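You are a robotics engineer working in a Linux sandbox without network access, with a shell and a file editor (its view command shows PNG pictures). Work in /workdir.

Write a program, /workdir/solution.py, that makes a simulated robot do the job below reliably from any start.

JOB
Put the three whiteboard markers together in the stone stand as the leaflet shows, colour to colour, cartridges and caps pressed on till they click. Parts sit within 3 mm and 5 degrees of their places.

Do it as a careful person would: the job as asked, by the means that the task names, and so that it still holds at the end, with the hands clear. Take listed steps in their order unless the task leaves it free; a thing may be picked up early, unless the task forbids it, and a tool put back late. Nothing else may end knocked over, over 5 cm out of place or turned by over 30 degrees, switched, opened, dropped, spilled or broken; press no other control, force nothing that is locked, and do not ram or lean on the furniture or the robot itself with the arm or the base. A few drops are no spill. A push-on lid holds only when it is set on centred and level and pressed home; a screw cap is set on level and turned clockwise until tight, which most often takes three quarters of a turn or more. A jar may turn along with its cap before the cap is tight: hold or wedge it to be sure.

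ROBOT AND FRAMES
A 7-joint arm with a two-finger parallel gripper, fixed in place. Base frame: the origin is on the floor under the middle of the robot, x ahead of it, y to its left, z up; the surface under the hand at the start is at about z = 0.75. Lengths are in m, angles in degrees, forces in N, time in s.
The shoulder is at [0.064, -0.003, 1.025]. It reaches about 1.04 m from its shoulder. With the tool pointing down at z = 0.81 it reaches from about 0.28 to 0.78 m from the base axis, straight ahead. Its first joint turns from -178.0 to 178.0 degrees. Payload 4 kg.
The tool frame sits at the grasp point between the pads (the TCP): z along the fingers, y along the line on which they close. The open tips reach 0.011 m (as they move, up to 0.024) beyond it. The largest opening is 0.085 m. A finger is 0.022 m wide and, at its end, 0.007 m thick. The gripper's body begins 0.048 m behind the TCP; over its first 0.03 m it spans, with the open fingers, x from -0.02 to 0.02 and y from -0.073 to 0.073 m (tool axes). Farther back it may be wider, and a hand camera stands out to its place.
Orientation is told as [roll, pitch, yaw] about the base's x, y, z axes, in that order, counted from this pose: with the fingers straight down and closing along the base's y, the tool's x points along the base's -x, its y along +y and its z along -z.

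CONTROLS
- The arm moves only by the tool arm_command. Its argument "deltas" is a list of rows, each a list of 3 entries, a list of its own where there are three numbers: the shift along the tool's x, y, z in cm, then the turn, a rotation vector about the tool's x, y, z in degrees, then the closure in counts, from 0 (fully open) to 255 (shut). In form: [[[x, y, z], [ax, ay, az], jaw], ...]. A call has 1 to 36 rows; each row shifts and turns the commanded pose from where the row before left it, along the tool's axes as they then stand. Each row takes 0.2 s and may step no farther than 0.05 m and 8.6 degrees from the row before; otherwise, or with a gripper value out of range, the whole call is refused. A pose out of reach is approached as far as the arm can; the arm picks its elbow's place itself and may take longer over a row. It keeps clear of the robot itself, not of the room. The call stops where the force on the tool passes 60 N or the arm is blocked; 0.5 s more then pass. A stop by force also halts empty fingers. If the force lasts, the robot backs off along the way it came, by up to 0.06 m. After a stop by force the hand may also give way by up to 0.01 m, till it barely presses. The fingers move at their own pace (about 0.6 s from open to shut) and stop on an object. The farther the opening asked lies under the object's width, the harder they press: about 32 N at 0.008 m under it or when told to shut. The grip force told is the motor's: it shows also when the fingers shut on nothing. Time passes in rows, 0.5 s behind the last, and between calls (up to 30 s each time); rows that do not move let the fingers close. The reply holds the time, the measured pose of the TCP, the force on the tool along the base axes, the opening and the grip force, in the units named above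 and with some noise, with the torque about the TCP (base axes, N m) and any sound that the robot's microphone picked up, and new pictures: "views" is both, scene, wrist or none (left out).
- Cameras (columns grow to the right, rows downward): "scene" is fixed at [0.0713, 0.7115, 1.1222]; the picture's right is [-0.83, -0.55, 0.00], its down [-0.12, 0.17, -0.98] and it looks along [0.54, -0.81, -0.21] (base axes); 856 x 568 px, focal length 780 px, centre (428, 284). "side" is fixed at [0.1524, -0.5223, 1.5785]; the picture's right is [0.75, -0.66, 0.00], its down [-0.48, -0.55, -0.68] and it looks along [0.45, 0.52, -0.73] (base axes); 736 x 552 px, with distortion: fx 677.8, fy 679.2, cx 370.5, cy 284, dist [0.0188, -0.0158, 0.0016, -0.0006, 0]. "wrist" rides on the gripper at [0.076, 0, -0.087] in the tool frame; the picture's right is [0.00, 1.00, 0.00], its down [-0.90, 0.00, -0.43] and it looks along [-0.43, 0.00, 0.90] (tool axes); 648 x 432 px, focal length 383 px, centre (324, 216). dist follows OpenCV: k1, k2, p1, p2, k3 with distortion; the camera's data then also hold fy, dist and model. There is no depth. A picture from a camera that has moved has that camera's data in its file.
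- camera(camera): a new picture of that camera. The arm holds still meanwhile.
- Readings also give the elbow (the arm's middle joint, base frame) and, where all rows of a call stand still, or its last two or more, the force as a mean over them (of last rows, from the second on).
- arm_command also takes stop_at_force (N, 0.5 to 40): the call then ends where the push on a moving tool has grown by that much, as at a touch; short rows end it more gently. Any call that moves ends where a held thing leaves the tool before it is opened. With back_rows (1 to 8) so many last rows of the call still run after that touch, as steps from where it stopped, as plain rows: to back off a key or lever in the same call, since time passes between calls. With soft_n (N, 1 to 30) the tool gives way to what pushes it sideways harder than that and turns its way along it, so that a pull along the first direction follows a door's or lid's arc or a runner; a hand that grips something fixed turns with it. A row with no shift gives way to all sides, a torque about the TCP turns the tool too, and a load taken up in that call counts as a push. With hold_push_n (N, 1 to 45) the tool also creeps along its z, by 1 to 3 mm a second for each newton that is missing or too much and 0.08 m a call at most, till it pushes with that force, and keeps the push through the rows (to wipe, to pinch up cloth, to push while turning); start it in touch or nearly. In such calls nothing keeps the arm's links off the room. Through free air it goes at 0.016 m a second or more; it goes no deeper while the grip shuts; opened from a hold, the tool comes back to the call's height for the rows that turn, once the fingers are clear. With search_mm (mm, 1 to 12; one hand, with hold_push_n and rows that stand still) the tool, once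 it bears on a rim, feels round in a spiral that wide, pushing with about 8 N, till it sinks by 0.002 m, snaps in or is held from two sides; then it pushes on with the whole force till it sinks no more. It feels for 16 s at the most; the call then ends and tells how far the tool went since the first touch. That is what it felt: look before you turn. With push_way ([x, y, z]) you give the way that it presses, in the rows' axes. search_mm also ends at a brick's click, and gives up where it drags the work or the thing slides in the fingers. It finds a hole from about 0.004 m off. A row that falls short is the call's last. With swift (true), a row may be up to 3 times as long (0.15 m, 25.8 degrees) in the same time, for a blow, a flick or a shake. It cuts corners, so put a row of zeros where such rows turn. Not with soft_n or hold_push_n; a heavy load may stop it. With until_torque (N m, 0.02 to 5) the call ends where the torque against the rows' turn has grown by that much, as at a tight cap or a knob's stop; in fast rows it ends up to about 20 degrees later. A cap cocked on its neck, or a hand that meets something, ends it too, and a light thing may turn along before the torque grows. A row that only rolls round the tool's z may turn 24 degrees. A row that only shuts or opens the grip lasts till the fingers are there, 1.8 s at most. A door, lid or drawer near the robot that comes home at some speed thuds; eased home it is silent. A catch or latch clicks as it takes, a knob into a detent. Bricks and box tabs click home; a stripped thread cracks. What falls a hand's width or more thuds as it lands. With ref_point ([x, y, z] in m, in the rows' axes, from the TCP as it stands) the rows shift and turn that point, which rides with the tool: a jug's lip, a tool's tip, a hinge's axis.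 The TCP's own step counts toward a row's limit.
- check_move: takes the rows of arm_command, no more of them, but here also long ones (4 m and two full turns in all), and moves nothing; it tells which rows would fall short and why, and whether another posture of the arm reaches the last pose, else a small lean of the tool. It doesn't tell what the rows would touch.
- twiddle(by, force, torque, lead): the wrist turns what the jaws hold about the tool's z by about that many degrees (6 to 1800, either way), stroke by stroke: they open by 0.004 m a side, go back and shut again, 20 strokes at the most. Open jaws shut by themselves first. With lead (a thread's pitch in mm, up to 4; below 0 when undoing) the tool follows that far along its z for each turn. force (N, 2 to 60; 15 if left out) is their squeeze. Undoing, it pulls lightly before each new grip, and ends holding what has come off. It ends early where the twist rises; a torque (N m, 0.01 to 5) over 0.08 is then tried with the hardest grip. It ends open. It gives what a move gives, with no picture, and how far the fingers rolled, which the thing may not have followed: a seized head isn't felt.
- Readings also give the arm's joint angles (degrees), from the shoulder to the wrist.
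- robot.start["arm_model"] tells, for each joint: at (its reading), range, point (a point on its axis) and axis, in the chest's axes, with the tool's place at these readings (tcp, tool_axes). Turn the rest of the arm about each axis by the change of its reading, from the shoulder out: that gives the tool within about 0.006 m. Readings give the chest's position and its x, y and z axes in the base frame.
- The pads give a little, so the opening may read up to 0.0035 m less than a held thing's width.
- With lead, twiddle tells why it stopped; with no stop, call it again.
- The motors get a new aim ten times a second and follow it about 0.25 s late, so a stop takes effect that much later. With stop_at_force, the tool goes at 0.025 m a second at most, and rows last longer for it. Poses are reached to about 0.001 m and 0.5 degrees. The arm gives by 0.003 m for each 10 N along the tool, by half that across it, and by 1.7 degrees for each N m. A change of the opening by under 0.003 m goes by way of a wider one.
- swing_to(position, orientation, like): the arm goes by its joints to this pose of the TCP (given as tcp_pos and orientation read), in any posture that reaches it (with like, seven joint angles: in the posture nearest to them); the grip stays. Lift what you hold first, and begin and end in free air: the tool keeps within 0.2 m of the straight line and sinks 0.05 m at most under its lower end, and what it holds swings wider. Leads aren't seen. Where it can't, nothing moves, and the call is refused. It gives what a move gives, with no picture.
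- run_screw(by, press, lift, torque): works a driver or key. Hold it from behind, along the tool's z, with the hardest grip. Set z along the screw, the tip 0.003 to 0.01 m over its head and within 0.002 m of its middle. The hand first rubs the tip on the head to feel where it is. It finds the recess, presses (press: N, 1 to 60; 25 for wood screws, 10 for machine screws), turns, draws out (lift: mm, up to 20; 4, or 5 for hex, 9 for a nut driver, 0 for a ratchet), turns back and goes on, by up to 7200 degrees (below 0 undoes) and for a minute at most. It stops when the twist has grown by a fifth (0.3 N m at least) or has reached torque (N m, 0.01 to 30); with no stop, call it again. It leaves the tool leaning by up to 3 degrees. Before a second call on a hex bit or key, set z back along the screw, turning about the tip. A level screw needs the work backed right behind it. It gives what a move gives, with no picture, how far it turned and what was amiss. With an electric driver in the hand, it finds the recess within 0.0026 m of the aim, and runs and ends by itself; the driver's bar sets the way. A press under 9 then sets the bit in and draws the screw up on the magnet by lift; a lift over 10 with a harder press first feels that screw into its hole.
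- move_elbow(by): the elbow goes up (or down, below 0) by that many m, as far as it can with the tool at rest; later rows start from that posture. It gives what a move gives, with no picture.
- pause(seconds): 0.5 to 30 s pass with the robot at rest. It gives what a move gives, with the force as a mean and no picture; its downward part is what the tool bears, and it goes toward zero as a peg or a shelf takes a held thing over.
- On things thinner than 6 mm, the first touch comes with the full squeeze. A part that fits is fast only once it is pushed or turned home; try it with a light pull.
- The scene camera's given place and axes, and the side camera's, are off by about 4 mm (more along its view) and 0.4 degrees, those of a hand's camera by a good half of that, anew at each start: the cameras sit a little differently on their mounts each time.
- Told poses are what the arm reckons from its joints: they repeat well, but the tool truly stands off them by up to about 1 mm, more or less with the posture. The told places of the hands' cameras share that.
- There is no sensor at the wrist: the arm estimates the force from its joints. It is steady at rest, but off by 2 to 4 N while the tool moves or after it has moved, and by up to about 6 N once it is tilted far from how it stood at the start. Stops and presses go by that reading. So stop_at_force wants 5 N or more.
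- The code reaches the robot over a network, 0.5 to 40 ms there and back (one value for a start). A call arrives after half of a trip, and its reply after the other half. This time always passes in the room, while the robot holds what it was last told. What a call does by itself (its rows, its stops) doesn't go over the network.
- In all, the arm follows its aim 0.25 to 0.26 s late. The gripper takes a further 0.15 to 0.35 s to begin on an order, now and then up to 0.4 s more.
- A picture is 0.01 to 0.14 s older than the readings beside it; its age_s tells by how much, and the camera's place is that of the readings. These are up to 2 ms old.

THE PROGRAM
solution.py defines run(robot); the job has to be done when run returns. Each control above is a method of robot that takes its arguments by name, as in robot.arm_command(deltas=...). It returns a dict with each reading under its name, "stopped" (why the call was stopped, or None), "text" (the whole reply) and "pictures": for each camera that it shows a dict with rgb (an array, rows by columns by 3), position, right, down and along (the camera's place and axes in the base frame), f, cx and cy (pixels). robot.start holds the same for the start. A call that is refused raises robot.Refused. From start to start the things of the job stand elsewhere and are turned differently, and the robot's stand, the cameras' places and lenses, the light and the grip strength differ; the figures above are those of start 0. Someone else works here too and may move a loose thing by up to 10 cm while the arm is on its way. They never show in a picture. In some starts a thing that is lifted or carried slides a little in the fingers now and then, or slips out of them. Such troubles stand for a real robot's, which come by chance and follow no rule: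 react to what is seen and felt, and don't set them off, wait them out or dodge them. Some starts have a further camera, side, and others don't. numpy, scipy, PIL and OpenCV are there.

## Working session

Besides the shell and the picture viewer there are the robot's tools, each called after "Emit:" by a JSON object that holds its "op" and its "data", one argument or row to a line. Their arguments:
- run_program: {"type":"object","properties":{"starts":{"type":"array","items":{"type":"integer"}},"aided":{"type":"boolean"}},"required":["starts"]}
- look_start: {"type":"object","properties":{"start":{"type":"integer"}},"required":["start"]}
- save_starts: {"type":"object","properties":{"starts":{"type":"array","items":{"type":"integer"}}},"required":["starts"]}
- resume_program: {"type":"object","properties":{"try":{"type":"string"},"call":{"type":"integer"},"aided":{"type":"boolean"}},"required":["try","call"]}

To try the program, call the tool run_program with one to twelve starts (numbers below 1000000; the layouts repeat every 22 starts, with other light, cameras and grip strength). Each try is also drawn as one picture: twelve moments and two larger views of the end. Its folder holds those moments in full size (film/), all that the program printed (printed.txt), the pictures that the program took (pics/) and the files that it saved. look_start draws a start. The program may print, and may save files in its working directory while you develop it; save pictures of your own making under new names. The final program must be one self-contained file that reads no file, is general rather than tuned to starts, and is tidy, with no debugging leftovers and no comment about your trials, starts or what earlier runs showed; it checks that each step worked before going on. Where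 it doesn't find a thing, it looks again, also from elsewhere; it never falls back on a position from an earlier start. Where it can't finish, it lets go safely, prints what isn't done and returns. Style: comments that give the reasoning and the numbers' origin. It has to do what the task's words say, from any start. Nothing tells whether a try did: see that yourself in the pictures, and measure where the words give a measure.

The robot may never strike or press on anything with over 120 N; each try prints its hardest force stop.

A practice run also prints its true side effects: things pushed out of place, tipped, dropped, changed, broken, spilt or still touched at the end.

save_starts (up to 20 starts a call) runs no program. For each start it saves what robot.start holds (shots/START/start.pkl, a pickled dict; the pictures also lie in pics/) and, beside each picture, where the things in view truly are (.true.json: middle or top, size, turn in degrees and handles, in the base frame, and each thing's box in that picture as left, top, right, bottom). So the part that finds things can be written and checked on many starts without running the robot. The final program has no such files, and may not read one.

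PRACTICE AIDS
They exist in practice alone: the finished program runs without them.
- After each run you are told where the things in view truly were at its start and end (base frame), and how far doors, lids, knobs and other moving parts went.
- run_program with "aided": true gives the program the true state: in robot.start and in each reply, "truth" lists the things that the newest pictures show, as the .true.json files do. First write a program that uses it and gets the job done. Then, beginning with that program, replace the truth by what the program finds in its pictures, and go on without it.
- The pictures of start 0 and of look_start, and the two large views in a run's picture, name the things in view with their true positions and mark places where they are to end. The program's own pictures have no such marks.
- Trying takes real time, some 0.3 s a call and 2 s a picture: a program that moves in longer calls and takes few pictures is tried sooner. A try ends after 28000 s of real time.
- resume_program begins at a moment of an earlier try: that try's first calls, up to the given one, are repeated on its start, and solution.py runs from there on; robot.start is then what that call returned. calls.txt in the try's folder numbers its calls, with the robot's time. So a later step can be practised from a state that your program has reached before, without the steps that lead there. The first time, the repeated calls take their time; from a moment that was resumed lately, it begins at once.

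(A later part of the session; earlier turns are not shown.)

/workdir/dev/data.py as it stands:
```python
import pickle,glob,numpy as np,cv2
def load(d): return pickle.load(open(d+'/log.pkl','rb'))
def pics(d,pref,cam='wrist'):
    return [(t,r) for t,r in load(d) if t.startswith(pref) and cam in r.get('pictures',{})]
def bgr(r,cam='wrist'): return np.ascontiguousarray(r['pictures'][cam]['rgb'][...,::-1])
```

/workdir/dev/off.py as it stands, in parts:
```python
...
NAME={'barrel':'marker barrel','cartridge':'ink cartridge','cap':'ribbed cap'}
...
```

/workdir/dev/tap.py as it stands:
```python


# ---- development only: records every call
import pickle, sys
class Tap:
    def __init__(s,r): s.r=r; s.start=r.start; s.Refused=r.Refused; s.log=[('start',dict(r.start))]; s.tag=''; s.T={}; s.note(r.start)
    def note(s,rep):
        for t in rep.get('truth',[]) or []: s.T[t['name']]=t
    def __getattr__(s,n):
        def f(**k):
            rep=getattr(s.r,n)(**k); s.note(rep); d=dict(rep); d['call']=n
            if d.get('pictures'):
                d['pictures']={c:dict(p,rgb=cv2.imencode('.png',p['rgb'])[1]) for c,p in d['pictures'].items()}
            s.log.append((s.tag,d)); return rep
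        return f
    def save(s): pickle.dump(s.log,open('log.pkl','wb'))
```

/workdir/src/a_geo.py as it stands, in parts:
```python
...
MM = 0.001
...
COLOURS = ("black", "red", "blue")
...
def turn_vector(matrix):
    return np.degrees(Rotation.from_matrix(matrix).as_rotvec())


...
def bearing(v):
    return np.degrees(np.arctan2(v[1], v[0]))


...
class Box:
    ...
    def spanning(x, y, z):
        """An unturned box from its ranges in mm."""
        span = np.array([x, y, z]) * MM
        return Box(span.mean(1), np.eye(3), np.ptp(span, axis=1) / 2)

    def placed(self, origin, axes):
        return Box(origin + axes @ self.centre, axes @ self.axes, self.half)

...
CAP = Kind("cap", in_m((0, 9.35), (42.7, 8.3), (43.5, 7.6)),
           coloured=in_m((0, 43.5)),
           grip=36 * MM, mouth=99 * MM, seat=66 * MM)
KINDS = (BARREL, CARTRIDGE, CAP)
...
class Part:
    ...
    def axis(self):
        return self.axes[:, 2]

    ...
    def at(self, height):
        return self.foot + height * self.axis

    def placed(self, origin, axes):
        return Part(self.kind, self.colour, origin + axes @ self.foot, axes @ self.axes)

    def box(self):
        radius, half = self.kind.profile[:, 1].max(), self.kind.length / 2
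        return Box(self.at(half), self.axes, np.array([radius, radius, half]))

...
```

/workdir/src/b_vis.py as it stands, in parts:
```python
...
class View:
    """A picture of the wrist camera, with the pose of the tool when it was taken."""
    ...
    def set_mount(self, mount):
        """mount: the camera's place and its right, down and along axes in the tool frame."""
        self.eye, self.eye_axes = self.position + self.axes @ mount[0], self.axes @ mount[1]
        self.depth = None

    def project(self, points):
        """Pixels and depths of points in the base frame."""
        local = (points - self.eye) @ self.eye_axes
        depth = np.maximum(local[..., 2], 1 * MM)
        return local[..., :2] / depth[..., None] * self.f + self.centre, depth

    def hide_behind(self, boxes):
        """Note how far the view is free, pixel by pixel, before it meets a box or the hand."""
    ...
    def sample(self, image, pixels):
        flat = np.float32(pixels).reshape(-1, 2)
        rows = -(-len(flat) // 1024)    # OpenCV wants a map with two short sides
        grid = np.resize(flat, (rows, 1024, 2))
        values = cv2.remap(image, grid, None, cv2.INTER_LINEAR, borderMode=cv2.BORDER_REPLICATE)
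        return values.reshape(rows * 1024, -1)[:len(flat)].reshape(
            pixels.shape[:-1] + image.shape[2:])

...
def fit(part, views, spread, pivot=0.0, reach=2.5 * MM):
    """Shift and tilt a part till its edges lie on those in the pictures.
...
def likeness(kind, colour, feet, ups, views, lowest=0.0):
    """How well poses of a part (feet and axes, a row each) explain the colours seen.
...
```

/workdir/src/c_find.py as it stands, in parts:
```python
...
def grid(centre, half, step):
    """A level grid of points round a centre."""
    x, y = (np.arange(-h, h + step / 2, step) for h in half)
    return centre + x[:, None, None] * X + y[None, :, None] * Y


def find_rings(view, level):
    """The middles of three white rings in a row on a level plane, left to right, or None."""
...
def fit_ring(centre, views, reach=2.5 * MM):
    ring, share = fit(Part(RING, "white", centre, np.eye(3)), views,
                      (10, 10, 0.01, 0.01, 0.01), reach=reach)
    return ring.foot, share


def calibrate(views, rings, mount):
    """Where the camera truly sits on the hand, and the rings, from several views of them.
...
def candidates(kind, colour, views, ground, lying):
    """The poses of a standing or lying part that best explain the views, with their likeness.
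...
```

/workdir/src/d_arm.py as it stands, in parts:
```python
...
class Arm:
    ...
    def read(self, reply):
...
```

Emit:
{"op": "run_program", "data": {
  "starts": [2,3,7,8,26,31,34,38],
  "aided": true
}}

```text
start 2: the program ran to its end; ended at 91 s after 62 calls; force stops 0; side effects: none; picture: runs/011_start2/film.png
truly, at the start (base frame, m): black marker barrel middle [0.73, 0.145, 0.806], turned -90.0 degrees; red marker barrel middle [0.73, 0.09, 0.806], turned -90.0 degrees; blue marker barrel middle [0.73, 0.2, 0.806], turned -90.0 degrees; black ink cartridge middle [0.79, -0.34, 0.817], turned -90.0 degrees; black ribbed cap middle [0.648, -0.151, 0.781], turned -141.0 degrees; red ink cartridge middle [0.79, -0.23, 0.817], turned -90.0 degrees; red ribbed cap middle [0.579, 0.024, 0.759], turned -109.0 degrees; blue ink cartridge middle [0.79, -0.285, 0.817], turned -90.0 degrees; blue ribbed cap middle [0.766, 0.079, 0.781], turned 140.0 degrees
truly, at the end (base frame, m): black marker barrel middle [0.73, 0.145, 0.806], turned -90.0 degrees; red marker barrel middle [0.73, 0.09, 0.806], turned -90.0 degrees; blue marker barrel middle [0.73, 0.2, 0.806], turned -90.0 degrees; black ink cartridge middle [0.79, -0.34, 0.817], turned -90.0 degrees; black ribbed cap middle [0.648, -0.151, 0.781], turned -141.0 degrees; red ink cartridge middle [0.79, -0.23, 0.817], turned -90.0 degrees; red ribbed cap middle [0.579, 0.024, 0.759], turned -109.0 degrees; blue ink cartridge middle [0.79, -0.285, 0.817], turned -90.0 degrees; blue ribbed cap middle [0.766, 0.079, 0.781], turned 140.0 degrees; stone marker stand middle [0.75, -0.07, 0.78], turned -90.0 degrees; marker work board middle [0.75, -0.07, 0.768], turned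 -90.0 degrees; marker leaflet middle [1.002, -0.06, 0.883], turned -90.0 degrees; scribble pad middle [0.695, -0.5, 0.754], turned -98.0 degrees; paper drawer middle [0.539, -0.248, 0.649], slid to 0.0 (shut 0.0, open 0.3); binder clip lever middle [1.026, -0.405, 0.761], turned to -0.0 degrees (shut 0.0, open 38.0); binder clip middle [1.019, -0.403, 0.754], turned -102.0 degrees
truly, parts that move: paper drawer slides from 0 (shut) to 300 (open) mm: 0 at the start, 0 to 0 on the way, 0 at the end; binder clip lever turns from 0 (shut) to 38 (open) degrees: -0 at the start, -0 to -0 on the way, -0 at the end

start 3: the program ran to its end; ended at 92 s after 62 calls; force stops 0; side effects: none; picture: runs/011_start3/film.png
truly, at the start (base frame, m): black marker barrel middle [0.63, 0.195, 0.806], turned -90.0 degrees; red marker barrel middle [0.63, 0.14, 0.806], turned -90.0 degrees; blue marker barrel middle [0.63, 0.25, 0.806], turned -90.0 degrees; black ink cartridge middle [0.69, -0.29, 0.817], turned -90.0 degrees; black ribbed cap middle [0.514, -0.363, 0.759], turned 168.0 degrees; red ink cartridge middle [0.69, -0.18, 0.817], turned -90.0 degrees; red ribbed cap middle [0.737, -0.019, 0.781], turned 64.0 degrees; blue ink cartridge middle [0.69, -0.235, 0.817], turned -90.0 degrees; blue ribbed cap middle [0.649, -0.24, 0.781], turned 31.0 degrees; wooden bead middle [0.55, 0.351, 0.771], turned -65.0 degrees; wooden bead middle [0.536, 0.358, 0.771], turned -90.0 degrees; wooden bead middle [0.565, 0.344, 0.771], turned -40.0 degrees; wooden bead middle [0.579, 0.337, 0.771], turned -14.0 degrees; wooden bead middle [0.593, 0.33, 0.771], turned 10.0 degrees; wooden bead middle [0.559, 0.364, 0.771], turned 60.0 degrees; wooden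 bead middle [0.545, 0.371, 0.771], turned 35.0 degrees
truly, at the end (base frame, m): black marker barrel middle [0.63, 0.195, 0.806], turned -90.0 degrees; red marker barrel middle [0.63, 0.14, 0.806], turned -90.0 degrees; blue marker barrel middle [0.63, 0.25, 0.806], turned -90.0 degrees; black ink cartridge middle [0.69, -0.29, 0.817], turned -90.0 degrees; black ribbed cap middle [0.514, -0.363, 0.759], turned 168.0 degrees; red ink cartridge middle [0.69, -0.18, 0.817], turned -90.0 degrees; red ribbed cap middle [0.737, -0.019, 0.781], turned 64.0 degrees; blue ink cartridge middle [0.69, -0.235, 0.817], turned -90.0 degrees; blue ribbed cap middle [0.649, -0.24, 0.781], turned 31.0 degrees; stone marker stand middle [0.65, -0.02, 0.78], turned -90.0 degrees; marker work board middle [0.65, -0.02, 0.768], turned -90.0 degrees; marker leaflet middle [0.902, -0.01, 0.883], turned -90.0 degrees; scribble pad middle [0.595, -0.45, 0.754], turned -98.0 degrees; paper drawer middle [0.439, -0.198, 0.649], slid to 0.0 (shut 0.0, open 0.3); binder clip middle [0.919, -0.353, 0.754], turned -102.0 degrees; pen cap middle [0.948, -0.433, 0.755], turned -88.0 degrees
truly, parts that move: paper drawer slides from 0 (shut) to 300 (open) mm: 0 at the start, 0 to 0 on the way, 0 at the end

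start 7: the program ran to its end; ended at 99 s after 62 calls; force stops 0; side effects: none; picture: runs/011_start7/film.png
truly, at the start (base frame, m): black marker barrel middle [0.58, 0.245, 0.806], turned -90.0 degrees; red marker barrel middle [0.58, 0.19, 0.806], turned -90.0 degrees; blue marker barrel middle [0.58, 0.3, 0.806], turned -90.0 degrees; black ink cartridge middle [0.64, -0.24, 0.817], turned -90.0 degrees; black ribbed cap middle [0.728, -0.329, 0.772], turned -94.0 degrees; red ink cartridge middle [0.64, -0.13, 0.817], turned -90.0 degrees; red ribbed cap middle [0.426, 0.057, 0.759], turned -89.0 degrees; blue ink cartridge middle [0.64, -0.185, 0.817], turned -90.0 degrees; blue ribbed cap middle [0.716, 0.107, 0.781], turned -126.0 degrees; stone marker stand middle [0.6, 0.03, 0.78], turned -90.0 degrees; marker work board middle [0.6, 0.03, 0.768], turned -90.0 degrees; wooden bead middle [0.543, 0.38, 0.771], turned 10.0 degrees; wooden bead middle [0.529, 0.387, 0.771], turned -14.0 degrees; wooden bead middle [0.515, 0.394, 0.771], turned -40.0 degrees; wooden bead middle [0.5, 0.401, 0.771], turned -65.0 degrees; wooden bead middle [0.486, 0.408, 0.771], turned -90.0 degrees
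truly, at the end (base frame, m): black marker barrel middle [0.58, 0.245, 0.806], turned -90.0 degrees; red marker barrel middle [0.58, 0.19, 0.806], turned -90.0 degrees; blue marker barrel middle [0.58, 0.3, 0.806], turned -90.0 degrees; black ink cartridge middle [0.64, -0.24, 0.817], turned -90.0 degrees; black ribbed cap middle [0.728, -0.329, 0.772], turned -94.0 degrees; red ink cartridge middle [0.64, -0.13, 0.817], turned -90.0 degrees; red ribbed cap middle [0.426, 0.057, 0.759], turned -89.0 degrees; blue ink cartridge middle [0.64, -0.185, 0.817], turned -90.0 degrees; blue ribbed cap middle [0.716, 0.107, 0.781], turned -126.0 degrees; stone marker stand middle [0.6, 0.03, 0.78], turned -90.0 degrees; marker work board middle [0.6, 0.03, 0.768], turned -90.0 degrees; marker leaflet middle [0.852, 0.04, 0.883], turned -90.0 degrees; scribble pad middle [0.545, -0.4, 0.754], turned -98.0 degrees; binder clip lever middle [0.876, -0.305, 0.761], turned to -0.0 degrees (shut 0.0, open 38.0); binder clip middle [0.869, -0.303, 0.754], turned -102.0 degrees; bin bag end middle [0.968, -0.228, 0.753], its own corners [[0.935, -0.19, 0.759], [0.926, -0.268, 0.75], [1.01, -0.269, 0.751], [1.002, -0.189, 0.752]], 93% lying open
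truly, parts that move: binder clip lever turns from 0 (shut) to 38 (open) degrees: -0 at the start, -0 to -0 on the way, -0 at the end

start 8: the program ran to its end; ended at 93 s after 62 calls; force stops 0; side effects: none; picture: runs/011_start8/film.png
truly, at the start (base frame, m): black marker barrel middle [0.63, 0.245, 0.806], turned -90.0 degrees; red marker barrel middle [0.63, 0.19, 0.806], turned -90.0 degrees; blue marker barrel middle [0.63, 0.3, 0.806], turned -90.0 degrees; black ink cartridge middle [0.69, -0.24, 0.817], turned -90.0 degrees; black ribbed cap middle [0.573, -0.029, 0.781], turned 20.0 degrees; red ink cartridge middle [0.69, -0.13, 0.817], turned -90.0 degrees; red ribbed cap middle [0.618, -0.178, 0.781], turned -115.0 degrees; blue ink cartridge middle [0.69, -0.185, 0.817], turned -90.0 degrees; blue ribbed cap middle [0.574, -0.31, 0.764], turned 30.0 degrees; wooden bead middle [0.536, 0.408, 0.771], turned -90.0 degrees; wooden bead middle [0.55, 0.401, 0.771], turned -65.0 degrees; wooden bead middle [0.545, 0.421, 0.771], turned 35.0 degrees; wooden bead middle [0.565, 0.394, 0.771], turned -40.0 degrees; wooden bead middle [0.559, 0.414, 0.771], turned 60.0 degrees; wooden bead middle [0.579, 0.387, 0.771], turned -14.0 degrees; wooden bead middle [0.55, 0.435, 0.771], turned 160.0 degrees
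truly, at the end (base frame, m): black marker barrel middle [0.63, 0.245, 0.806], turned -90.0 degrees; red marker barrel middle [0.63, 0.19, 0.806], turned -90.0 degrees; blue marker barrel middle [0.63, 0.3, 0.806], turned -90.0 degrees; black ink cartridge middle [0.69, -0.24, 0.817], turned -90.0 degrees; black ribbed cap middle [0.573, -0.029, 0.781], turned 20.0 degrees; red ink cartridge middle [0.69, -0.13, 0.817], turned -90.0 degrees; red ribbed cap middle [0.618, -0.178, 0.781], turned -115.0 degrees; blue ink cartridge middle [0.69, -0.185, 0.817], turned -90.0 degrees; blue ribbed cap middle [0.574, -0.31, 0.764], turned 30.0 degrees; stone marker stand middle [0.65, 0.03, 0.78], turned -90.0 degrees; marker work board middle [0.65, 0.03, 0.768], turned -90.0 degrees; marker leaflet middle [0.902, 0.04, 0.883], turned -90.0 degrees; scribble pad middle [0.595, -0.4, 0.754], turned -98.0 degrees; paper drawer middle [0.439, -0.148, 0.649], slid to 0.0 (shut 0.0, open 0.3); binder clip lever middle [0.926, -0.305, 0.761], turned to -0.0 degrees (shut 0.0, open 38.0); binder clip middle [0.919, -0.303, 0.754], turned -102.0 degrees
truly, parts that move: paper drawer slides from 0 (shut) to 300 (open) mm: 0 at the start, 0 to 0 on the way, 0 at the end; binder clip lever turns from 0 (shut) to 38 (open) degrees: -0 at the start, -0 to -0 on the way, -0 at the end

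start 26: the program ran to its end; ended at 91 s after 62 calls; force stops 0; side effects: none; picture: runs/011_start26/film.png
truly, at the start (base frame, m): black marker barrel middle [0.68, 0.095, 0.806], turned -90.0 degrees; red marker barrel middle [0.68, 0.04, 0.806], turned -90.0 degrees; blue marker barrel middle [0.68, 0.15, 0.806], turned -90.0 degrees; black ink cartridge middle [0.74, -0.39, 0.817], turned -90.0 degrees; black ribbed cap middle [0.675, -0.35, 0.781], turned 121.0 degrees; red ink cartridge middle [0.74, -0.28, 0.817], turned -90.0 degrees; red ribbed cap middle [0.578, -0.356, 0.781], turned 36.0 degrees; blue ink cartridge middle [0.74, -0.335, 0.817], turned -90.0 degrees; blue ribbed cap middle [0.562, -0.466, 0.772], turned -160.0 degrees; wooden bead middle [0.586, 0.258, 0.771], turned -90.0 degrees; wooden bead middle [0.6, 0.251, 0.771], turned -65.0 degrees; wooden bead middle [0.595, 0.271, 0.771], turned 35.0 degrees; wooden bead middle [0.615, 0.244, 0.771], turned -40.0 degrees; wooden bead middle [0.609, 0.264, 0.771], turned 60.0 degrees; wooden bead middle [0.629, 0.237, 0.771], turned -14.0 degrees; wooden bead middle [0.6, 0.285, 0.771], turned 160.0 degrees
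truly, at the end (base frame, m): black marker barrel middle [0.68, 0.095, 0.806], turned -90.0 degrees; red marker barrel middle [0.68, 0.04, 0.806], turned -90.0 degrees; blue marker barrel middle [0.68, 0.15, 0.806], turned -90.0 degrees; black ink cartridge middle [0.74, -0.39, 0.817], turned -90.0 degrees; black ribbed cap middle [0.675, -0.35, 0.781], turned 121.0 degrees; red ink cartridge middle [0.74, -0.28, 0.817], turned -90.0 degrees; red ribbed cap middle [0.578, -0.356, 0.781], turned 36.0 degrees; blue ink cartridge middle [0.74, -0.335, 0.817], turned -90.0 degrees; blue ribbed cap middle [0.562, -0.466, 0.772], turned -160.0 degrees; stone marker stand middle [0.7, -0.12, 0.78], turned -90.0 degrees; marker work board middle [0.7, -0.12, 0.768], turned -90.0 degrees; marker leaflet middle [0.952, -0.11, 0.883], turned -90.0 degrees; scribble pad middle [0.645, -0.55, 0.754], turned -98.0 degrees; paper drawer middle [0.489, -0.298, 0.649], slid to 0.0 (shut 0.0, open 0.3); binder clip lever middle [0.976, -0.455, 0.761], turned to -0.0 degrees (shut 0.0, open 38.0); binder clip middle [0.969, -0.453, 0.754], turned -102.0 degrees
truly, parts that move: paper drawer slides from 0 (shut) to 300 (open) mm: 0 at the start, 0 to 0 on the way, 0 at the end; binder clip lever turns from 0 (shut) to 38 (open) degrees: -0 at the start, -0 to -0 on the way, -0 at the end

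start 31: the program ran to its end; ended at 95 s after 62 calls; force stops 0; side effects: none; picture: runs/011_start31/film.png
truly, at the start (base frame, m): black marker barrel middle [0.68, 0.195, 0.806], turned -90.0 degrees; red marker barrel middle [0.68, 0.14, 0.806], turned -90.0 degrees; blue marker barrel middle [0.68, 0.25, 0.806], turned -90.0 degrees; black ink cartridge middle [0.74, -0.29, 0.817], turned -90.0 degrees; black ribbed cap middle [0.694, -0.363, 0.772], turned 50.0 degrees; red ink cartridge middle [0.74, -0.18, 0.817], turned -90.0 degrees; red ribbed cap middle [0.523, -0.274, 0.772], turned 112.0 degrees; blue ink cartridge middle [0.74, -0.235, 0.817], turned -90.0 degrees; blue ribbed cap middle [0.663, -0.209, 0.781], turned -80.0 degrees; stone marker stand middle [0.7, -0.02, 0.78], turned -90.0 degrees; marker work board middle [0.7, -0.02, 0.768], turned -90.0 degrees; paper drawer middle [0.489, -0.198, 0.649], slid to 0.0 (shut 0.0, open 0.3); wooden bead middle [0.643, 0.33, 0.771], turned 10.0 degrees
truly, at the end (base frame, m): black marker barrel middle [0.68, 0.195, 0.806], turned -90.0 degrees; red marker barrel middle [0.68, 0.14, 0.806], turned -90.0 degrees; blue marker barrel middle [0.68, 0.25, 0.806], turned -90.0 degrees; black ink cartridge middle [0.74, -0.29, 0.817], turned -90.0 degrees; black ribbed cap middle [0.694, -0.363, 0.772], turned 50.0 degrees; red ink cartridge middle [0.74, -0.18, 0.817], turned -90.0 degrees; red ribbed cap middle [0.523, -0.274, 0.772], turned 112.0 degrees; blue ink cartridge middle [0.74, -0.235, 0.817], turned -90.0 degrees; blue ribbed cap middle [0.663, -0.209, 0.781], turned -80.0 degrees; stone marker stand middle [0.7, -0.02, 0.78], turned -90.0 degrees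; marker work board middle [0.7, -0.02, 0.768], turned -90.0 degrees; marker leaflet middle [0.952, -0.01, 0.883], turned -90.0 degrees; scribble pad middle [0.645, -0.45, 0.754], turned -98.0 degrees; paper drawer middle [0.489, -0.198, 0.649], slid to 0.0 (shut 0.0, open 0.3); binder clip middle [0.969, -0.353, 0.754], turned -102.0 degrees; pen cap middle [0.998, -0.433, 0.755], turned -88.0 degrees
truly, parts that move: paper drawer slides from 0 (shut) to 300 (open) mm: 0 at the start, 0 to 0 on the way, 0 at the end

start 34: the program ran to its end; ended at 95 s after 62 calls; force stops 0; side effects: none; picture: runs/011_start34/film.png
truly, at the start (base frame, m): black marker barrel middle [0.68, 0.245, 0.806], turned -90.0 degrees; red marker barrel middle [0.68, 0.19, 0.806], turned -90.0 degrees; blue marker barrel middle [0.68, 0.3, 0.806], turned -90.0 degrees; black ink cartridge middle [0.74, -0.24, 0.817], turned -90.0 degrees; black ribbed cap middle [0.68, -0.248, 0.781], turned -81.0 degrees; red ink cartridge middle [0.74, -0.13, 0.817], turned -90.0 degrees; red ribbed cap middle [0.602, -0.082, 0.781], turned -37.0 degrees; blue ink cartridge middle [0.74, -0.185, 0.817], turned -90.0 degrees; blue ribbed cap middle [0.775, -0.222, 0.781], turned 68.0 degrees; wooden bead middle [0.586, 0.408, 0.771], turned -90.0 degrees; wooden bead middle [0.6, 0.401, 0.771], turned -65.0 degrees; wooden bead middle [0.615, 0.394, 0.771], turned -40.0 degrees; wooden bead middle [0.629, 0.387, 0.771], turned -14.0 degrees; wooden bead middle [0.643, 0.38, 0.771], turned 10.0 degrees; wooden bead middle [0.595, 0.421, 0.771], turned 35.0 degrees; wooden bead middle [0.609, 0.414, 0.771], turned 60.0 degrees
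truly, at the end (base frame, m): black marker barrel middle [0.68, 0.245, 0.806], turned -90.0 degrees; red marker barrel middle [0.68, 0.19, 0.806], turned -90.0 degrees; blue marker barrel middle [0.68, 0.3, 0.806], turned -90.0 degrees; black ink cartridge middle [0.74, -0.24, 0.817], turned -90.0 degrees; black ribbed cap middle [0.68, -0.248, 0.781], turned -81.0 degrees; red ink cartridge middle [0.74, -0.13, 0.817], turned -90.0 degrees; red ribbed cap middle [0.602, -0.082, 0.781], turned -37.0 degrees; blue ink cartridge middle [0.74, -0.185, 0.817], turned -90.0 degrees; blue ribbed cap middle [0.775, -0.222, 0.781], turned 68.0 degrees; stone marker stand middle [0.7, 0.03, 0.78], turned -90.0 degrees; marker work board middle [0.7, 0.03, 0.768], turned -90.0 degrees; marker leaflet middle [0.952, 0.04, 0.883], turned -90.0 degrees; scribble pad middle [0.645, -0.4, 0.754], turned -98.0 degrees; binder clip lever middle [0.976, -0.305, 0.761], turned to -0.0 degrees (shut 0.0, open 38.0); binder clip middle [0.969, -0.303, 0.754], turned -102.0 degrees; bin bag end middle [1.068, -0.228, 0.753], its own corners [[1.035, -0.19, 0.759], [1.026, -0.268, 0.75], [1.11, -0.269, 0.751], [1.102, -0.189, 0.752]], 93% lying open
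truly, parts that move: binder clip lever turns from 0 (shut) to 38 (open) degrees: -0 at the start, -0 to -0 on the way, -0 at the end

start 38: the program ran to its end; ended at 91 s after 62 calls; force stops 0; side effects: none; picture: runs/011_start38/film.png
truly, at the start (base frame, m): black marker barrel middle [0.58, 0.445, 0.806], turned -90.0 degrees; red marker barrel middle [0.58, 0.39, 0.806], turned -90.0 degrees; blue marker barrel middle [0.58, 0.5, 0.806], turned -90.0 degrees; black ink cartridge middle [0.64, -0.04, 0.817], turned -90.0 degrees; black ribbed cap middle [0.714, -0.001, 0.781], turned 140.0 degrees; red ink cartridge middle [0.64, 0.07, 0.817], turned -90.0 degrees; red ribbed cap middle [0.458, -0.114, 0.759], turned -18.0 degrees; blue ink cartridge middle [0.64, 0.015, 0.817], turned -90.0 degrees; blue ribbed cap middle [0.489, 0.066, 0.781], turned 28.0 degrees; scribble pad middle [0.545, -0.2, 0.754], turned -98.0 degrees; stone marker stand middle [0.6, 0.23, 0.78], turned -90.0 degrees; paper drawer middle [0.389, 0.052, 0.649], slid to 0.0 (shut 0.0, open 0.3); marker work board middle [0.6, 0.23, 0.768], turned -90.0 degrees
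truly, at the end (base frame, m): black marker barrel middle [0.58, 0.445, 0.806], turned -90.0 degrees; red marker barrel middle [0.58, 0.39, 0.806], turned -90.0 degrees; blue marker barrel middle [0.58, 0.5, 0.806], turned -90.0 degrees; black ink cartridge middle [0.64, -0.04, 0.817], turned -90.0 degrees; black ribbed cap middle [0.714, -0.001, 0.781], turned 140.0 degrees; red ink cartridge middle [0.64, 0.07, 0.817], turned -90.0 degrees; red ribbed cap middle [0.458, -0.114, 0.759], turned -18.0 degrees; blue ink cartridge middle [0.64, 0.015, 0.817], turned -90.0 degrees; blue ribbed cap middle [0.489, 0.066, 0.781], turned 28.0 degrees; stone marker stand middle [0.6, 0.23, 0.78], turned -90.0 degrees; marker work board middle [0.6, 0.23, 0.768], turned -90.0 degrees; scribble pad middle [0.545, -0.2, 0.754], turned -98.0 degrees; paper drawer middle [0.389, 0.052, 0.649], slid to 0.0 (shut 0.0, open 0.3); marker leaflet middle [0.852, 0.24, 0.883], turned -90.0 degrees; binder clip middle [0.869, -0.103, 0.754], turned -102.0 degrees; pen cap middle [0.898, -0.183, 0.755], turned -88.0 degrees
truly, parts that move: paper drawer slides from 0 (shut) to 300 (open) mm: 0 at the start, 0 to 0 on the way, 0 at the end
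```

```bash
cd /workdir
cat runs/011_start*/out.txt | cut -c1-300 | head -20
cat >> dev/off.py <<'E'
D2=sorted(glob.glob('runs/011_start*'))
def tapped(d,mount=None):
    L=pickle.load(open(d+'/log.pkl','rb')); out=[]; T={}
    for i,(t,r) in enumerate(L):
        for x in r.get('truth',[]) or []: T[x['name']]=x
        if 'wrist' in (r.get('pictures') or {}) and 'tcp_pos' in r:
            p=dict(r['pictures']['wrist']); 
            if p['rgb'].ndim<3: p['rgb']=cv2.imdecode(p['rgb'],1)
            R=Rotation.from_euler('xyz',r['orientation'],degrees=True).as_matrix()@np.diag([-1.,1,-1]); P=np.array(r['tcp_pos'])
            if mount is None: mount=(R.T@(p['position']-P),Rotation.from_matrix(R.T@np.stack([p[k] for k in('right','down','along')],1)).as_matrix())
            v=View(p,P,R,r['finger_gap'],mount); v.tag=t; v.truth=dict(T); v.mount=mount; v.i=i; v.rep=r; out.append(v)
    return out,T
def tagged(vs,t): return [v for v in vs if v.tag.startswith(t)]
E
cat > dev/v2.py <<'E'
exec(open('dev/off.py').read())
for d in D2:
    vs,T=tapped(d); S=np.array(T['stone marker stand']['centre']); S[2]=.801
    rings=find_rings(tagged(vs,'find')[0],0.801); cal=tagged(vs,'find')+tagged(vs,'cal'); m0=vs[0].mount
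    t=time.time(); m,rings=calibrate(cal,rings,m0)
    print(d[-3:],'%.1fs'%(time.time()-t),'mount',m[0]*1000,'d',(m[0]-m0[0])*1000,turn_vector(m0[1].T@m[1]),'stand err',(rings[1]-S)*1000,'yaw %.2f'%(bearing(rings[0]-rings[2])-90))
    for v in vs: v.set_mount(m)
    E=[]
    for v in cal+tagged(vs,'survey'):
        e=[fit_ring(r,[v]) for r in rings]; e=[(c-r)[:2]*1000 for (c,s),r in zip(e,rings) if s>.6]
        E.append(np.mean(e,0) if e else [np.nan]*2)
    print(np.round(np.array(E).T,1))
E
python3 dev/v2.py | sed 's/  */ /g'
```

```text
survey STOP None [0.537 0.49  0.99 ] [0.535 0.335 0.991]
close black marker barrel STOP None [0.57  0.325 0.929] [0.567 0.262 0.93 ]
close black marker barrel STOP None [0.46  0.467 0.929] [0.503 0.373 0.931]
close blue marker barrel STOP None [0.577 0.379 0.929] [0.594 0.34  0.929]
close blue marker barrel STOP None [0.459 0.515 0.929] [0.561 0.38  0.93 ]
close black ribbed cap STOP None [ 0.632 -0.09   0.929] [ 0.673 -0.143  0.928]
close black ribbed cap STOP None [0.633 0.09  0.929] [0.649 0.068 0.929]
close red ribbed cap STOP None [ 0.357 -0.181  0.929] [ 0.363 -0.19   0.928]
close red ribbed cap STOP None [ 0.401 -0.006  0.929] [ 0.405 -0.01   0.928]
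cal STOP None [0.466 0.024 0.935] [0.468 0.024 0.939]
rt2 0.4s mount [ 74.57 -1.35 -89.76] d [-0.03 -1.75 -2.66] [ 0.11 -0.13 0.05] stand err [0.43 0.24 0.4 ] yaw 0.04
[[ 0.1 -0.1 -0.2 0. 0. -0. -0.2 0.1 0.1 0.5 nan nan -0.3 nan nan -0.6 0. 0.1 -0.3]
 [-0. 0.2 -0.2 0.2 0.1 0.1 -0. -0.3 -0.1 -0.3 nan nan 0.3 nan nan 0.1 0.2 -0.1 0. ]]
t26 0.4s mount [ 73.54 -0.37 -83.24] d [-2.56 0.23 4.06] [0.17 0.02 0.26] stand err [ 0.22 -0.15 0.55] yaw 0.01
[[ 0.1 0.1 -0.2 -0.1 0. -0.1 -0. 0. 0.1 0.2 nan 0.1 nan nan nan -0. -0.3 0.2 0.1]
 [ 0.1 0.2 -0. 0. 0. -0.1 -0.3 0. -0. 0.8 nan -0.3 nan nan nan -0.1 -0.5 -0.1 0.2]]
rt3 0.3s mount [ 77.03 0.3 -85.52] d [0.68 0.23 1.65] [ 0.11 0.23 -0. ] stand err [-0.81 -0.85 -0.74] yaw -0.09
[[ 0.1 -0. -0. -0.1 0. 0. -0.2 0.1 0.1 0.3 nan nan 0.4 nan nan 0.2 -0.1 -0.1 -0.1]
 [ 0.1 -0.1 -0.1 0.2 -0.2 -0. -0.1 0.2 0. -1.2 nan nan 1.1 nan nan 0.6 0.3 -0.5 -0.6]]
t31 0.4s mount [ 74.91 0.3 -87.76] d [-0.29 1. -0.76] [-0.21 -0.03 -0.07] stand err [-0.03 0.17 0.25] yaw 0.26
[[-0. -0.1 -0. 0. 0. 0.1 0.2 -0.1 -0.1 nan nan nan -1.6 nan nan -1.4 -0.5 0.3 1.3]
 [-0.2 0.3 -0.1 -0.1 -0.2 -0. 0. 0.4 0. nan nan nan 0.1 nan nan -0.3 -0.3 -0. -0.8]]
t34 0.3s mount [ 75.68 -1.63 -88.74] d [-0.92 -2.13 -1.64] [-0.29 -0.13 -0.05] stand err [-0.08 -0.25 0.37] yaw 0.15
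[[ 0. 0.1 -0. 0.2 -0.1 -0.1 -0. 0. 0. 1.1 nan nan -1. nan nan -1. -0.4 0.5 0.5]
 [-0.1 0.2 0. 0.1 -0. 0.1 0. -0. -0.1 -0.5 nan nan 0.3 nan nan 0.2 0. 0. -0.7]]
t38 0.5s mount [ 76.76 -0.7 -85.02] d [ 1.46 -1.4 1.98] [ 0.04 0.16 -0.03] stand err [ 0.37 -0.16 -0.14] yaw -0.06
[[ 0. 0.2 -0. 0.1 -0.1 0. 0. -0.1 -0.1 nan -0.1 nan nan nan nan 0.4 0.4 -0.4 -0.3]
 [ 0. -0. 0.3 -0.2 -0.1 0. 0. -0. 0. nan 0. nan nan nan nan -0.3 0.1 0.5 -0. ]]
rt7 0.3s mount [ 72.55 0.21 -85.92] d [-3.55 0.91 1.08] [0.18 0.11 0.07] stand err [-0.16 -0.47 0.23] yaw -0.04
[[-0. 0.1 -0. -0.1 -0. -0.1 -0.1 0.1 0.1 0.3 nan nan 0.6 nan nan -0.1 0.2 0.1 0.3]
 [-0. -0. 0.1 0. 0. -0. -0. -0.3 0.1 -0.5 nan nan 0.7 nan nan -0.3 0.2 -0.1 -0.3]]
rt8 0.4s mount [ 77.27 0.7 -91.35] d [ 0.67 1. -4.25] [ 0.03 0.06 -0.27] stand err [ 0.01 -0.07 0.3 ] yaw 0.17
[[ 0.3 -0.1 -0.1 -0.1 0.1 -0.2 0.1 0.1 0.1 1.2 nan nan -0.6 nan nan -0.9 -0.4 0.2 1.2]
 [ 0.1 0.1 0.1 -0.1 0.1 0. -0. -0.3 0.1 0.2 nan nan 0.5 nan nan -0.3 -0.2 -0.6 0.1]]
```

```bash
cd /workdir && grep -c STOP runs/011_start*/out.txt; cat > dev/v1.py <<'E'
exec(open('dev/off.py').read())
for d in D2:
    L=pickle.load(open(d+'/log.pkl','rb'))
    for i,(t,r) in enumerate(L):
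        ks=set(r)-{'stopped','text','time_s','tcp_pos','orientation','wrist_force','torque','finger_gap','grasp_force','joint angles','elbow',"joints allow a turn about the tool's z of",'chest position','chest axes','truth','pictures','call','arm_model'}
        ln=[l for l in r['text'].split('\n') if l.split(':')[0] not in r]
        if ks or any('short' in l for l in ln): print(d[-3:],i,t,ks,r['tcp_pos'],r['joint angles'],[l[:260] for l in ln if 'picture' not in l][:2])
E
python3 dev/v1.py | head -20; sed -n 1,3p runs/011_start2/calls.txt | cut -c1-300
```

```text
runs/011_start2/out.txt:0
runs/011_start26/out.txt:0
runs/011_start3/out.txt:0
runs/011_start31/out.txt:0
runs/011_start34/out.txt:0
runs/011_start38/out.txt:9
runs/011_start7/out.txt:1
runs/011_start8/out.txt:0
rt2 2 find {'mean force'} [0.5497, -0.0001, 1.0999] [-29.8, 9.3, -34.9, 93.5, 8.4, 54.0, -7.2] []
rt2 4 cal {'mean force'} [0.6305, -0.0609, 1.0545] [-26.7, 22.2, -29.2, 85.8, 15.8, 50.0, -11.2] []
rt2 6 cal {'mean force'} [0.6314, -0.0615, 1.0547] [-16.0, 20.4, -13.7, 86.0, 7.4, 49.2, -75.0] []
rt2 8 cal {'mean force'} [0.6774, -0.0655, 0.9551] [-13.1, 31.3, -10.6, 87.8, 9.7, 36.7, -76.9] []
rt2 10 cal {'mean force'} [0.6774, -0.0656, 0.9551] [-23.9, 34.0, -28.7, 87.2, 27.1, 39.6, -20.5] []
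rt2 12 cal {'mean force'} [0.6774, -0.0659, 0.955] [-33.6, 38.6, -46.0, 87.2, 43.0, 44.0, 38.5] []
rt2 14 cal {'mean force'} [0.6309, -0.061, 1.0545] [-40.8, 28.8, -54.7, 85.1, 34.3, 55.2, 44.8] []
rt2 16 cal {'mean force'} [0.6146, -0.0601, 0.9353] [4.2, 22.6, 14.3, 123.2, 32.5, -12.2, -33.2] []
rt2 18 cal {'mean force'} [0.7147, -0.0692, 0.9673] [-15.0, 44.7, -20.3, 57.9, 16.2, 68.0, -8.4] []
rt2 20 survey {'mean force'} [0.508, 0.192, 0.9896] [9.2, 14.5, -23.1, 108.1, 24.4, 37.2, -37.2] []
rt2 22 survey {'mean force'} [0.5082, 0.0175, 0.9896] [-15.4, 8.4, -20.1, 115.2, 7.5, 32.1, -8.2] []
rt2 24 survey {'mean force'} [0.5089, -0.1571, 0.9904] [-38.8, 12.2, -18.2, 110.3, -3.3, 33.9, 15.6] []
rt2 26 survey {'mean force'} [0.5098, -0.3331, 0.9916] [-52.1, 23.0, -13.6, 94.3, -7.1, 40.5, 29.0] []
rt2 28 survey {'mean force'} [0.5107, -0.4808, 0.991] [-58.8, 36.2, -10.6, 71.9, -7.8, 50.8, 34.2] []
rt2 30 survey {'mean force'} [0.6806, -0.4752, 0.9907] [-43.1, 55.6, -6.7, 33.2, -4.3, 68.3, 23.8] []
rt2 32 survey {'mean force'} [0.6886, -0.3354, 0.9908] [-35.9, 42.1, -9.2, 60.9, -1.6, 53.1, 18.4] []
rt2 34 survey {'mean force'} [0.6883, -0.1592, 0.9905] [-21.4, 32.5, -8.6, 78.3, 1.4, 44.5, 8.1] []
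rt2 36 survey {'mean force'} [0.6879, 0.0172, 0.9907] [-2.7, 29.8, -6.9, 82.9, 6.2, 42.6, -5.5] []
rt2 38 survey {'mean force'} [0.6886, 0.1942, 0.9904] [16.3, 33.9, -5.2, 75.4, 11.0, 46.9, -18.4] []
rt2 40 close black marker barrel {'mean force'} [0.6685, 0.0416, 0.93] [-6.7, 32.2, -12.9, 91.8, 5.7, 32.0, 4.5] []
1 6.2 s arm_command
2 6.8 s arm_command
3 8.9 s arm_commandTraceback (most recent call last):
  File "/workdir/dev/v1.py", line 7, in <module>
    if ks or any('short' in l for l in ln): print(d[-3:],i,t,ks,r['tcp_pos'],r['joint angles'],[l[:260] for l in ln if 'picture' not in l][:2])
                                            ~~~~~^^^^^^^^^^^^^^^^^^^^^^^^^^^^^^^^^^^^^^^^^^^^^^^^^^^^^^^^^^^^^^^^^^^^^^^^^^^^^^^^^^^^^^^^^^^^^^
BrokenPipeError: [Errno 32] Broken pipe
```

```bash
cd /workdir && cat > dev/v1.py <<'E'
exec(open('dev/off.py').read())
L=pickle.load(open('runs/011_start38/log.pkl','rb'))
for i,(t,r) in enumerate(L):
    if i%2 and i>1: print(i,t[:14],r['time_s'],r['tcp_pos'],r['joint angles'],np.round(r['elbow'],2))
print(L[37][1]['text'][:900])
print(L[0][1]['arm_model'])
E
python3 dev/v1.py | sed 's/  */ /g'
```

```text
3 cal 9.7 [0.4868, 0.1887, 1.055] [56.9, 5.6, 35.5, 105.4, -3.5, 45.1, 0.7] [0.09 0.03 1.44]
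5 cal 12.7 [0.4868, 0.1866, 1.055] [66.3, 5.9, 46.8, 105.8, -6.4, 45.2, -66.1] [0.09 0.04 1.44]
7 cal 14.9 [0.5298, 0.204, 0.9549] [54.0, 20.5, 39.3, 109.9, -27.0, 31.2, -47.8] [0.15 0.12 1.42]
9 cal 18.0 [0.5298, 0.204, 0.955] [39.1, 18.3, 19.4, 109.5, -12.3, 28.5, 8.8] [0.17 0.08 1.42]
11 cal 21.0 [0.5296, 0.2042, 0.9551] [26.3, 17.9, 2.7, 109.4, 1.1, 27.4, 66.2] [0.18 0.05 1.42]
13 cal 23.1 [0.4866, 0.1877, 1.0557] [26.3, 5.3, 1.9, 104.8, 1.8, 44.7, 65.4] [0.1 0.01 1.44]
15 cal 26.7 [0.4713, 0.1806, 0.9353] [40.8, 12.3, 17.5, 141.3, 2.4, -17.8, -6.8] [0.13 0.06 1.44]
17 cal 29.3 [0.5638, 0.2181, 0.9666] [22.0, 28.2, -2.6, 85.5, 2.5, 54.6, -4.2] [0.25 0.07 1.4 ]
19 survey 33.0 [0.358, 0.4863, 0.9898] [67.4, 25.5, 0.5, 89.7, 21.6, 47.6, -53.0] [0.14 0.17 1.4 ]
21 survey 35.4 [0.357, 0.3093, 0.9896] [59.6, 7.0, 3.8, 116.4, 22.9, 37.8, -51.8] [0.09 0.04 1.44]
23 survey 37.9 [0.3552, 0.1353, 0.9911] [48.5, -9.5, 12.7, 131.8, 21.3, 36.3, -40.6] [ 0.02 -0.06 1.44]
25 survey 40.3 [0.3558, -0.0379, 0.9915] [42.3, -20.8, 37.4, 135.8, 25.4, 38.2, -23.7] [-0.04 -0.1 1.42]
27 survey 42.6 [0.3567, -0.1823, 0.9911] [44.8, -23.8, 66.1, 129.4, 27.9, 38.1, -7.7] [-0.05 -0.12 1.41]
29 survey 45.0 [0.5366, -0.184, 0.9899] [105.6, -26.7, 114.2, 106.5, 34.5, 40.2, -15.3] [ 0.12 -0.17 1.4 ]
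31 survey 47.3 [0.535, -0.0383, 0.9911] [119.6, -19.9, 113.2, 112.7, 33.6, 37.7, -26.2] [ 0.14 -0.11 1.42]
33 survey 49.8 [0.5354, 0.1373, 0.9908] [150.6, -21.3, 119.5, 109.2, 41.2, 42.0, -45.6] [ 0.2 -0.06 1.42]
35 survey 53.0 [0.5352, 0.3121, 0.9916] [175.0, -37.3, 112.5, 95.1, 59.4, 59.3, -64.5] [ 0.31 -0.01 1.36]
37 survey 55.4 [0.5352, 0.3352, 0.9905] [175.4, -52.8, 92.3, 92.5, 76.9, 78.7, -73.3] [ 0.39 -0.01 1.28]
39 close black ma 57.5 [0.5665, 0.2623, 0.93] [158.8, -63.1, 87.2, 101.7, 81.7, 69.9, -48.9] [ 0.41 -0.12 1.22]
41 close black ma 59.7 [0.5033, 0.3732, 0.931] [175.6, -60.0, 91.4, 100.5, 83.3, 71.1, -63.5] [ 0.42 -0.02 1.24]
43 close blue mar 61.8 [0.5939, 0.34, 0.9288] [169.9, -66.0, 90.0, 89.1, 82.1, 70.8, -41.8] [ 0.44 -0.06 1.2 ]
45 close blue mar 63.4 [0.5615, 0.3803, 0.9296] [175.3, -64.3, 91.6, 90.3, 82.8, 70.8, -48.4] [ 0.44 -0.02 1.21]
47 close black ri 69.0 [0.6726, -0.1432, 0.9284] [123.2, -67.8, 87.7, 89.0, 81.7, 71.8, -35.2] [ 0.28 -0.32 1.19]
49 close black ri 72.7 [0.6495, 0.0682, 0.9286] [144.3, -61.5, 91.7, 97.1, 84.1, 73.4, -64.2] [ 0.36 -0.2 1.23]
51 close red ribb 76.5 [0.3629, -0.1896, 0.9282] [79.6, -63.7, 63.4, 136.3, 74.7, 73.3, -58.7] [ 0. -0.37 1.22]
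53 close red ribb 79.4 [0.4047, -0.0099, 0.9281] [115.1, -42.6, 73.5, 138.7, 73.5, 65.1, -96.6] [ 0.19 -0.25 1.34]
55 close blue rib 81.5 [0.4218, -0.0355, 0.929] [105.1, -57.2, 68.0, 135.9, 74.8, 67.1, -63.0] [ 0.16 -0.34 1.26]
57 close blue rib 84.1 [0.3971, 0.1454, 0.9292] [142.5, -39.0, 80.6, 134.9, 73.2, 61.3, -96.2] [ 0.27 -0.15 1.36]
59 close black in 87.7 [0.554, -0.1247, 0.9283] [110.6, -59.9, 84.6, 113.0, 79.9, 66.5, -52.2] [ 0.2 -0.33 1.24]
61 close black in 90.3 [0.564, 0.0564, 0.9296] [137.4, -53.0, 90.7, 113.5, 81.0, 68.5, -77.9] [ 0.31 -0.22 1.28]
time_s: 55.4
tcp_pos: [0.5352, 0.3352, 0.9905]
orientation: [0.0, 25.1, -164.2]
wrist_force: [1.1, -0.2, -0.4]
torque: [0.14, 0.26, 0.29]
finger_gap: 0.0853
grasp_force: 0.0
joint angles: [175.4, -52.8, 92.3, 92.5, 76.9, 78.7, -73.3]
elbow: [0.391, -0.0141, 1.2839]
out of reach, approached as far as the arm can: row 1 (row 1: joint 1 at its end (1 is at the shoulder); short by 0.008 m and 0.0 degrees)
joints allow a turn about the tool's z of: [100.0, -250.0]
chest position: [0.0, -0.0001, 1.0248]
chest axes: [[1.0, 0.0, 0.0], [0.0, 1.0, 0.0], [0.0, 0.0, 1.0]]
{'at': [45.37, 37.73, 87.17, 92.83, -37.79, 85.98, -135.83], 'range': [[-175.0, 175.0], [-126.0, 126.0], [-175.0, 175.0], [2.0, 145.0], [-175.0, 175.0], [-117.0, 117.0], [-175.0, 175.0]], 'point': [[0.06, 0.0, -0.1284], [0.0638, -0.0038, 0.0], [0.1588, 0.0834, 0.1664], [0.2526, 0.1788, 0.3289], [0.4051, 0.0378, 0.3106], [0.4811, -0.0356, 0.3032], [0.4814, -0.0356, 0.1358]], 'axis': [[0.0, 0.0, 1.0], [-0.7116, 0.7026, 0.0], [-0.43, -0.4355, -0.7909], [0.5198, 0.5968, -0.6113], [-0.7161, 0.6946, 0.0692], [0.6963, 0.7178, 0.0001], [-0.0007, 0.0007, 1.0]], 'slides': [False, False, False, False, False, False, False], 'tcp': [0.4815, -0.0357, -0.0063], 'tool_axes':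 [[-1.0, -0.0007, -0.0007], [-0.0007, 1.0, -0.0007], [0.0007, -0.0007, -1.0]]}
```

```bash
cd /workdir
cat >> dev/off.py <<'E'
def prep(d):
    vs,T=tapped(d); rings=find_rings(tagged(vs,'find')[0],0.801); cal=tagged(vs,'find')+tagged(vs,'cal')
    m,rings=calibrate(cal,rings,vs[0].mount); S=rings[1]
    for v in vs: v.set_mount(m)
    P=np.array([[S[0]+dx,S[1]+dy,.801] for dx in(-.028,.028) for dy in np.arange(-.09,.09,.02)])
    grey=np.median(np.log(vs[0].sample(vs[0].rgb,vs[0].project(P)[0])+8),0)
    o=S-0.051*Z
    B=[Box.spanning(*s).placed(o,np.eye(3)) for s in [((-37,37),(-100,100),(0,51)),((-45,5),(132,298),(0,37)),((17,63),(-295,-135),(0,37))]]
    for v in vs: v.grey=grey; v.hide_behind(B)
    G=grid(o+[-0.06,-0.05,0],(0.22,0.44),0.004); G[...,2]+=0.009*((abs(G[...,0]-S[0])<.145)&(abs(G[...,1]-S[1])<.32))
    return vs,T,S,B,G
E
cat > dev/v2.py <<'E'
exec(open('dev/off.py').read())
for d in D2:
    al,T,S,B,G=prep(d); vs=tagged(al,'survey')
    for kind in KINDS:
        line='';t=time.time()
        for col in COLOURS:
            tr=T.get(col+' '+NAME[kind.name]); c=[]
            for s,p in candidates(kind,col,vs,G,False)+(candidates(kind,col,vs,G,True) if kind is CAP else []):
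                if s<.35: continue
                lying=p.tilt>30
                q,sh=fit(p,vs,(5,5,5,10,10) if lying else (5,5,5,2,2),kind.length/2,4*MM)
                s2=likeness(kind,col,q.foot[None],q.axis[None],vs,0 if kind is CAP else .03)[0]
                c.append((s2*sh,s2,sh,q))
            c.sort(key=lambda x:-x[0])
            if not c or not tr: line+=' | %s none'%col; continue
            p=c[0][3]; err=(p.at(kind.length/2)-tr['centre'])*1000
            oth=[x[:3] for x in c if np.linalg.norm(x[3].at(kind.length/2)-tr['centre'])>0.03 or abs(x[3].tilt-p.tilt)>30]+[(0,0,0)]
            line+=' | %.2f*%.2f (%.2f*%.2f) %s t%d/%d'%(c[0][1],c[0][2],oth[0][1],oth[0][2],np.round(err).astype(int),p.tilt,tr['tilt'])
            if np.linalg.norm(err)<10: B.append(p.box())
        print(d[-2:],kind.name[:3],line,'%.1fs'%(time.time()-t))
        for v in vs: v.hide_behind(B)
E
python3 dev/v2.py | sed 's/  */ /g; s/0\././g'
```

```text
t2 bar | .51*.82 (.58*.22) [0 0 1] t0/0 | .41*.27 (.41*.27) [ 0 236 -9] t3/0 | .59*.85 (.44*.38) [ 1 -1 1] t1/0 1.6s
t2 car | .71*.65 (.36*.29) [ 0 0 -2] t0/0 | .73*.64 (.39*.21) [ 0 0 -1] t0/0 | .71*.69 (.35*.22) [ 0 0 -1] t0/0 1.5s
t2 cap | .80*.85 (.48*.44) [ 0 0 -1] t0/0 | .91*.93 (.60*.44) [ 1 0 -1] t90/91 | .76*.88 (.55*.38) [0 0 1] t0/0 2.3s
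26 bar | .62*.84 (.47*.18) [1 0 1] t0/0 | .33*.14 (.33*.14) [ 56 -291 2] t3/0 | .72*.95 (.47*.41) [1 1 0] t1/0 1.8s
26 car | .72*.67 (.34*.27) [ 0 0 -1] t0/0 | .66*.66 (.50*.10) [ 0 -1 -1] t0/0 | .71*.69 (.43*.21) [ 0 0 -1] t0/0 1.3s
26 cap | .89*.86 (.66*.32) [0 0 0] t0/0 | .78*.88 (.41*.25) [0 0 0] t0/0 | .87*.85 (.46*.24) [0 0 0] t0/0 1.8s
t3 bar | .53*.80 (.64*.29) [ 0 -2 0] t0/0 | .44*.21 (.44*.21) [ 0 232 -7] t3/0 | .61*.80 (.43*.39) [ 0 -2 0] t1/0 1.5s
t3 car | .71*.65 (.37*.26) [-1 0 -2] t0/0 | .74*.62 (.30*.29) [-1 -1 -2] t0/0 | .70*.69 (.34*.22) [-1 -1 -2] t0/0 1.5s
t3 cap | .75*.76 (.56*.30) [ 0 1 -1] t86/91 | .76*.87 (.37*.34) [-1 -1 0] t0/0 | .82*.85 (.63*.28) [-1 -1 -1] t0/0 2.6s
31 bar | .52*.22 (.52*.22) [ 98 151 -19] t3/0 | .45*.21 (.45*.21) [ 0 234 -10] t2/0 | .59*.60 (.38*.38) [ 0 -1 1] t1/0 1.6s
31 car | .69*.56 (.46*.23) [ 0 0 -2] t0/0 | .73*.59 (.37*.18) [ 0 0 -1] t0/0 | .70*.57 (.47*.20) [ 0 1 -1] t0/0 1.9s
31 cap | .72*.65 (.45*.37) [0 0 1] t0/0 | .85*.79 (.49*.22) [ 0 0 -1] t0/0 | .84*.75 (.56*.24) [0 0 0] t0/0 1.8s
34 bar | .49*.69 (.67*.19) [ 0 -1 2] t0/0 | .41*.18 (.41*.18) [ 59 -320 6] t2/0 | .66*.69 (.60*.25) [0 1 1] t1/0 1.5s
34 car | .68*.58 (.35*.30) [ 0 0 -1] t0/0 | .71*.61 (.46*.16) [ 0 -1 -1] t0/0 | .61*.62 (.34*.23) [-1 0 -1] t0/0 1.4s
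34 cap | .84*.78 (.49*.26) [0 0 0] t0/0 | .83*.72 (.44*.29) [0 0 0] t0/0 | .64*.89 (.65*.34) [-1 0 -1] t1/0 2.5s
38 bar | .61*.91 (.61*.23) [0 0 2] t0/0 | .55*.80 (.48*.32) [1 0 0] t1/0 | .70*.91 (.42*.38) [ 1 -1 3] t1/0 1.9s
38 car | .71*.65 (.39*.29) [ 0 0 -2] t0/0 | .74*.64 (.35*.27) [ 0 -1 -2] t0/0 | .69*.69 (.41*.14) [ 0 -1 -2] t0/0 1.2s
38 cap | .90*.88 (.42*.41) [ 1 -1 -1] t0/0 | .94*.81 (.66*.24) [0 1 0] t88/91 | .80*.90 (.43*.30) [0 0 0] t0/0 2.5s
t7 bar | .54*.77 (.70*.31) [ 1 -1 1] t0/0 | .66*.77 (.46*.21) [ 1 -1 1] t0/0 | .63*.79 (.40*.42) [ 1 -1 1] t0/0 2.2s
t7 car | .70*.64 (.37*.25) [-1 0 -2] t0/0 | .74*.66 (.30*.29) [-1 0 -2] t0/0 | .66*.64 (.36*.22) [-1 -1 -1] t0/0 1.8s
t7 cap | .88*.91 (.52*.39) [-1 -1 0] t0/0 | .91*.82 (.64*.33) [1 0 0] t87/91 | .85*.86 (.42*.39) [ 0 -1 0] t0/0 2.8s
t8 bar | .48*.71 (.52*.21) [0 0 0] t0/0 | .68*.72 (.47*.25) [0 1 1] t1/0 | .58*.78 (.37*.42) [0 1 0] t1/0 1.6s
t8 car | .73*.61 (.38*.26) [ 0 0 -2] t0/0 | .74*.64 (.34*.29) [ 0 -1 -1] t0/0 | .71*.63 (.21*.15) [ 0 0 -1] t0/0 1.8s
t8 cap | .83*.73 (.51*.43) [0 0 0] t0/0 | .90*.80 (.53*.26) [0 0 0] t0/0 | .95*.73 (.66*.32) [0 0 0] t77/78 2.8s
```

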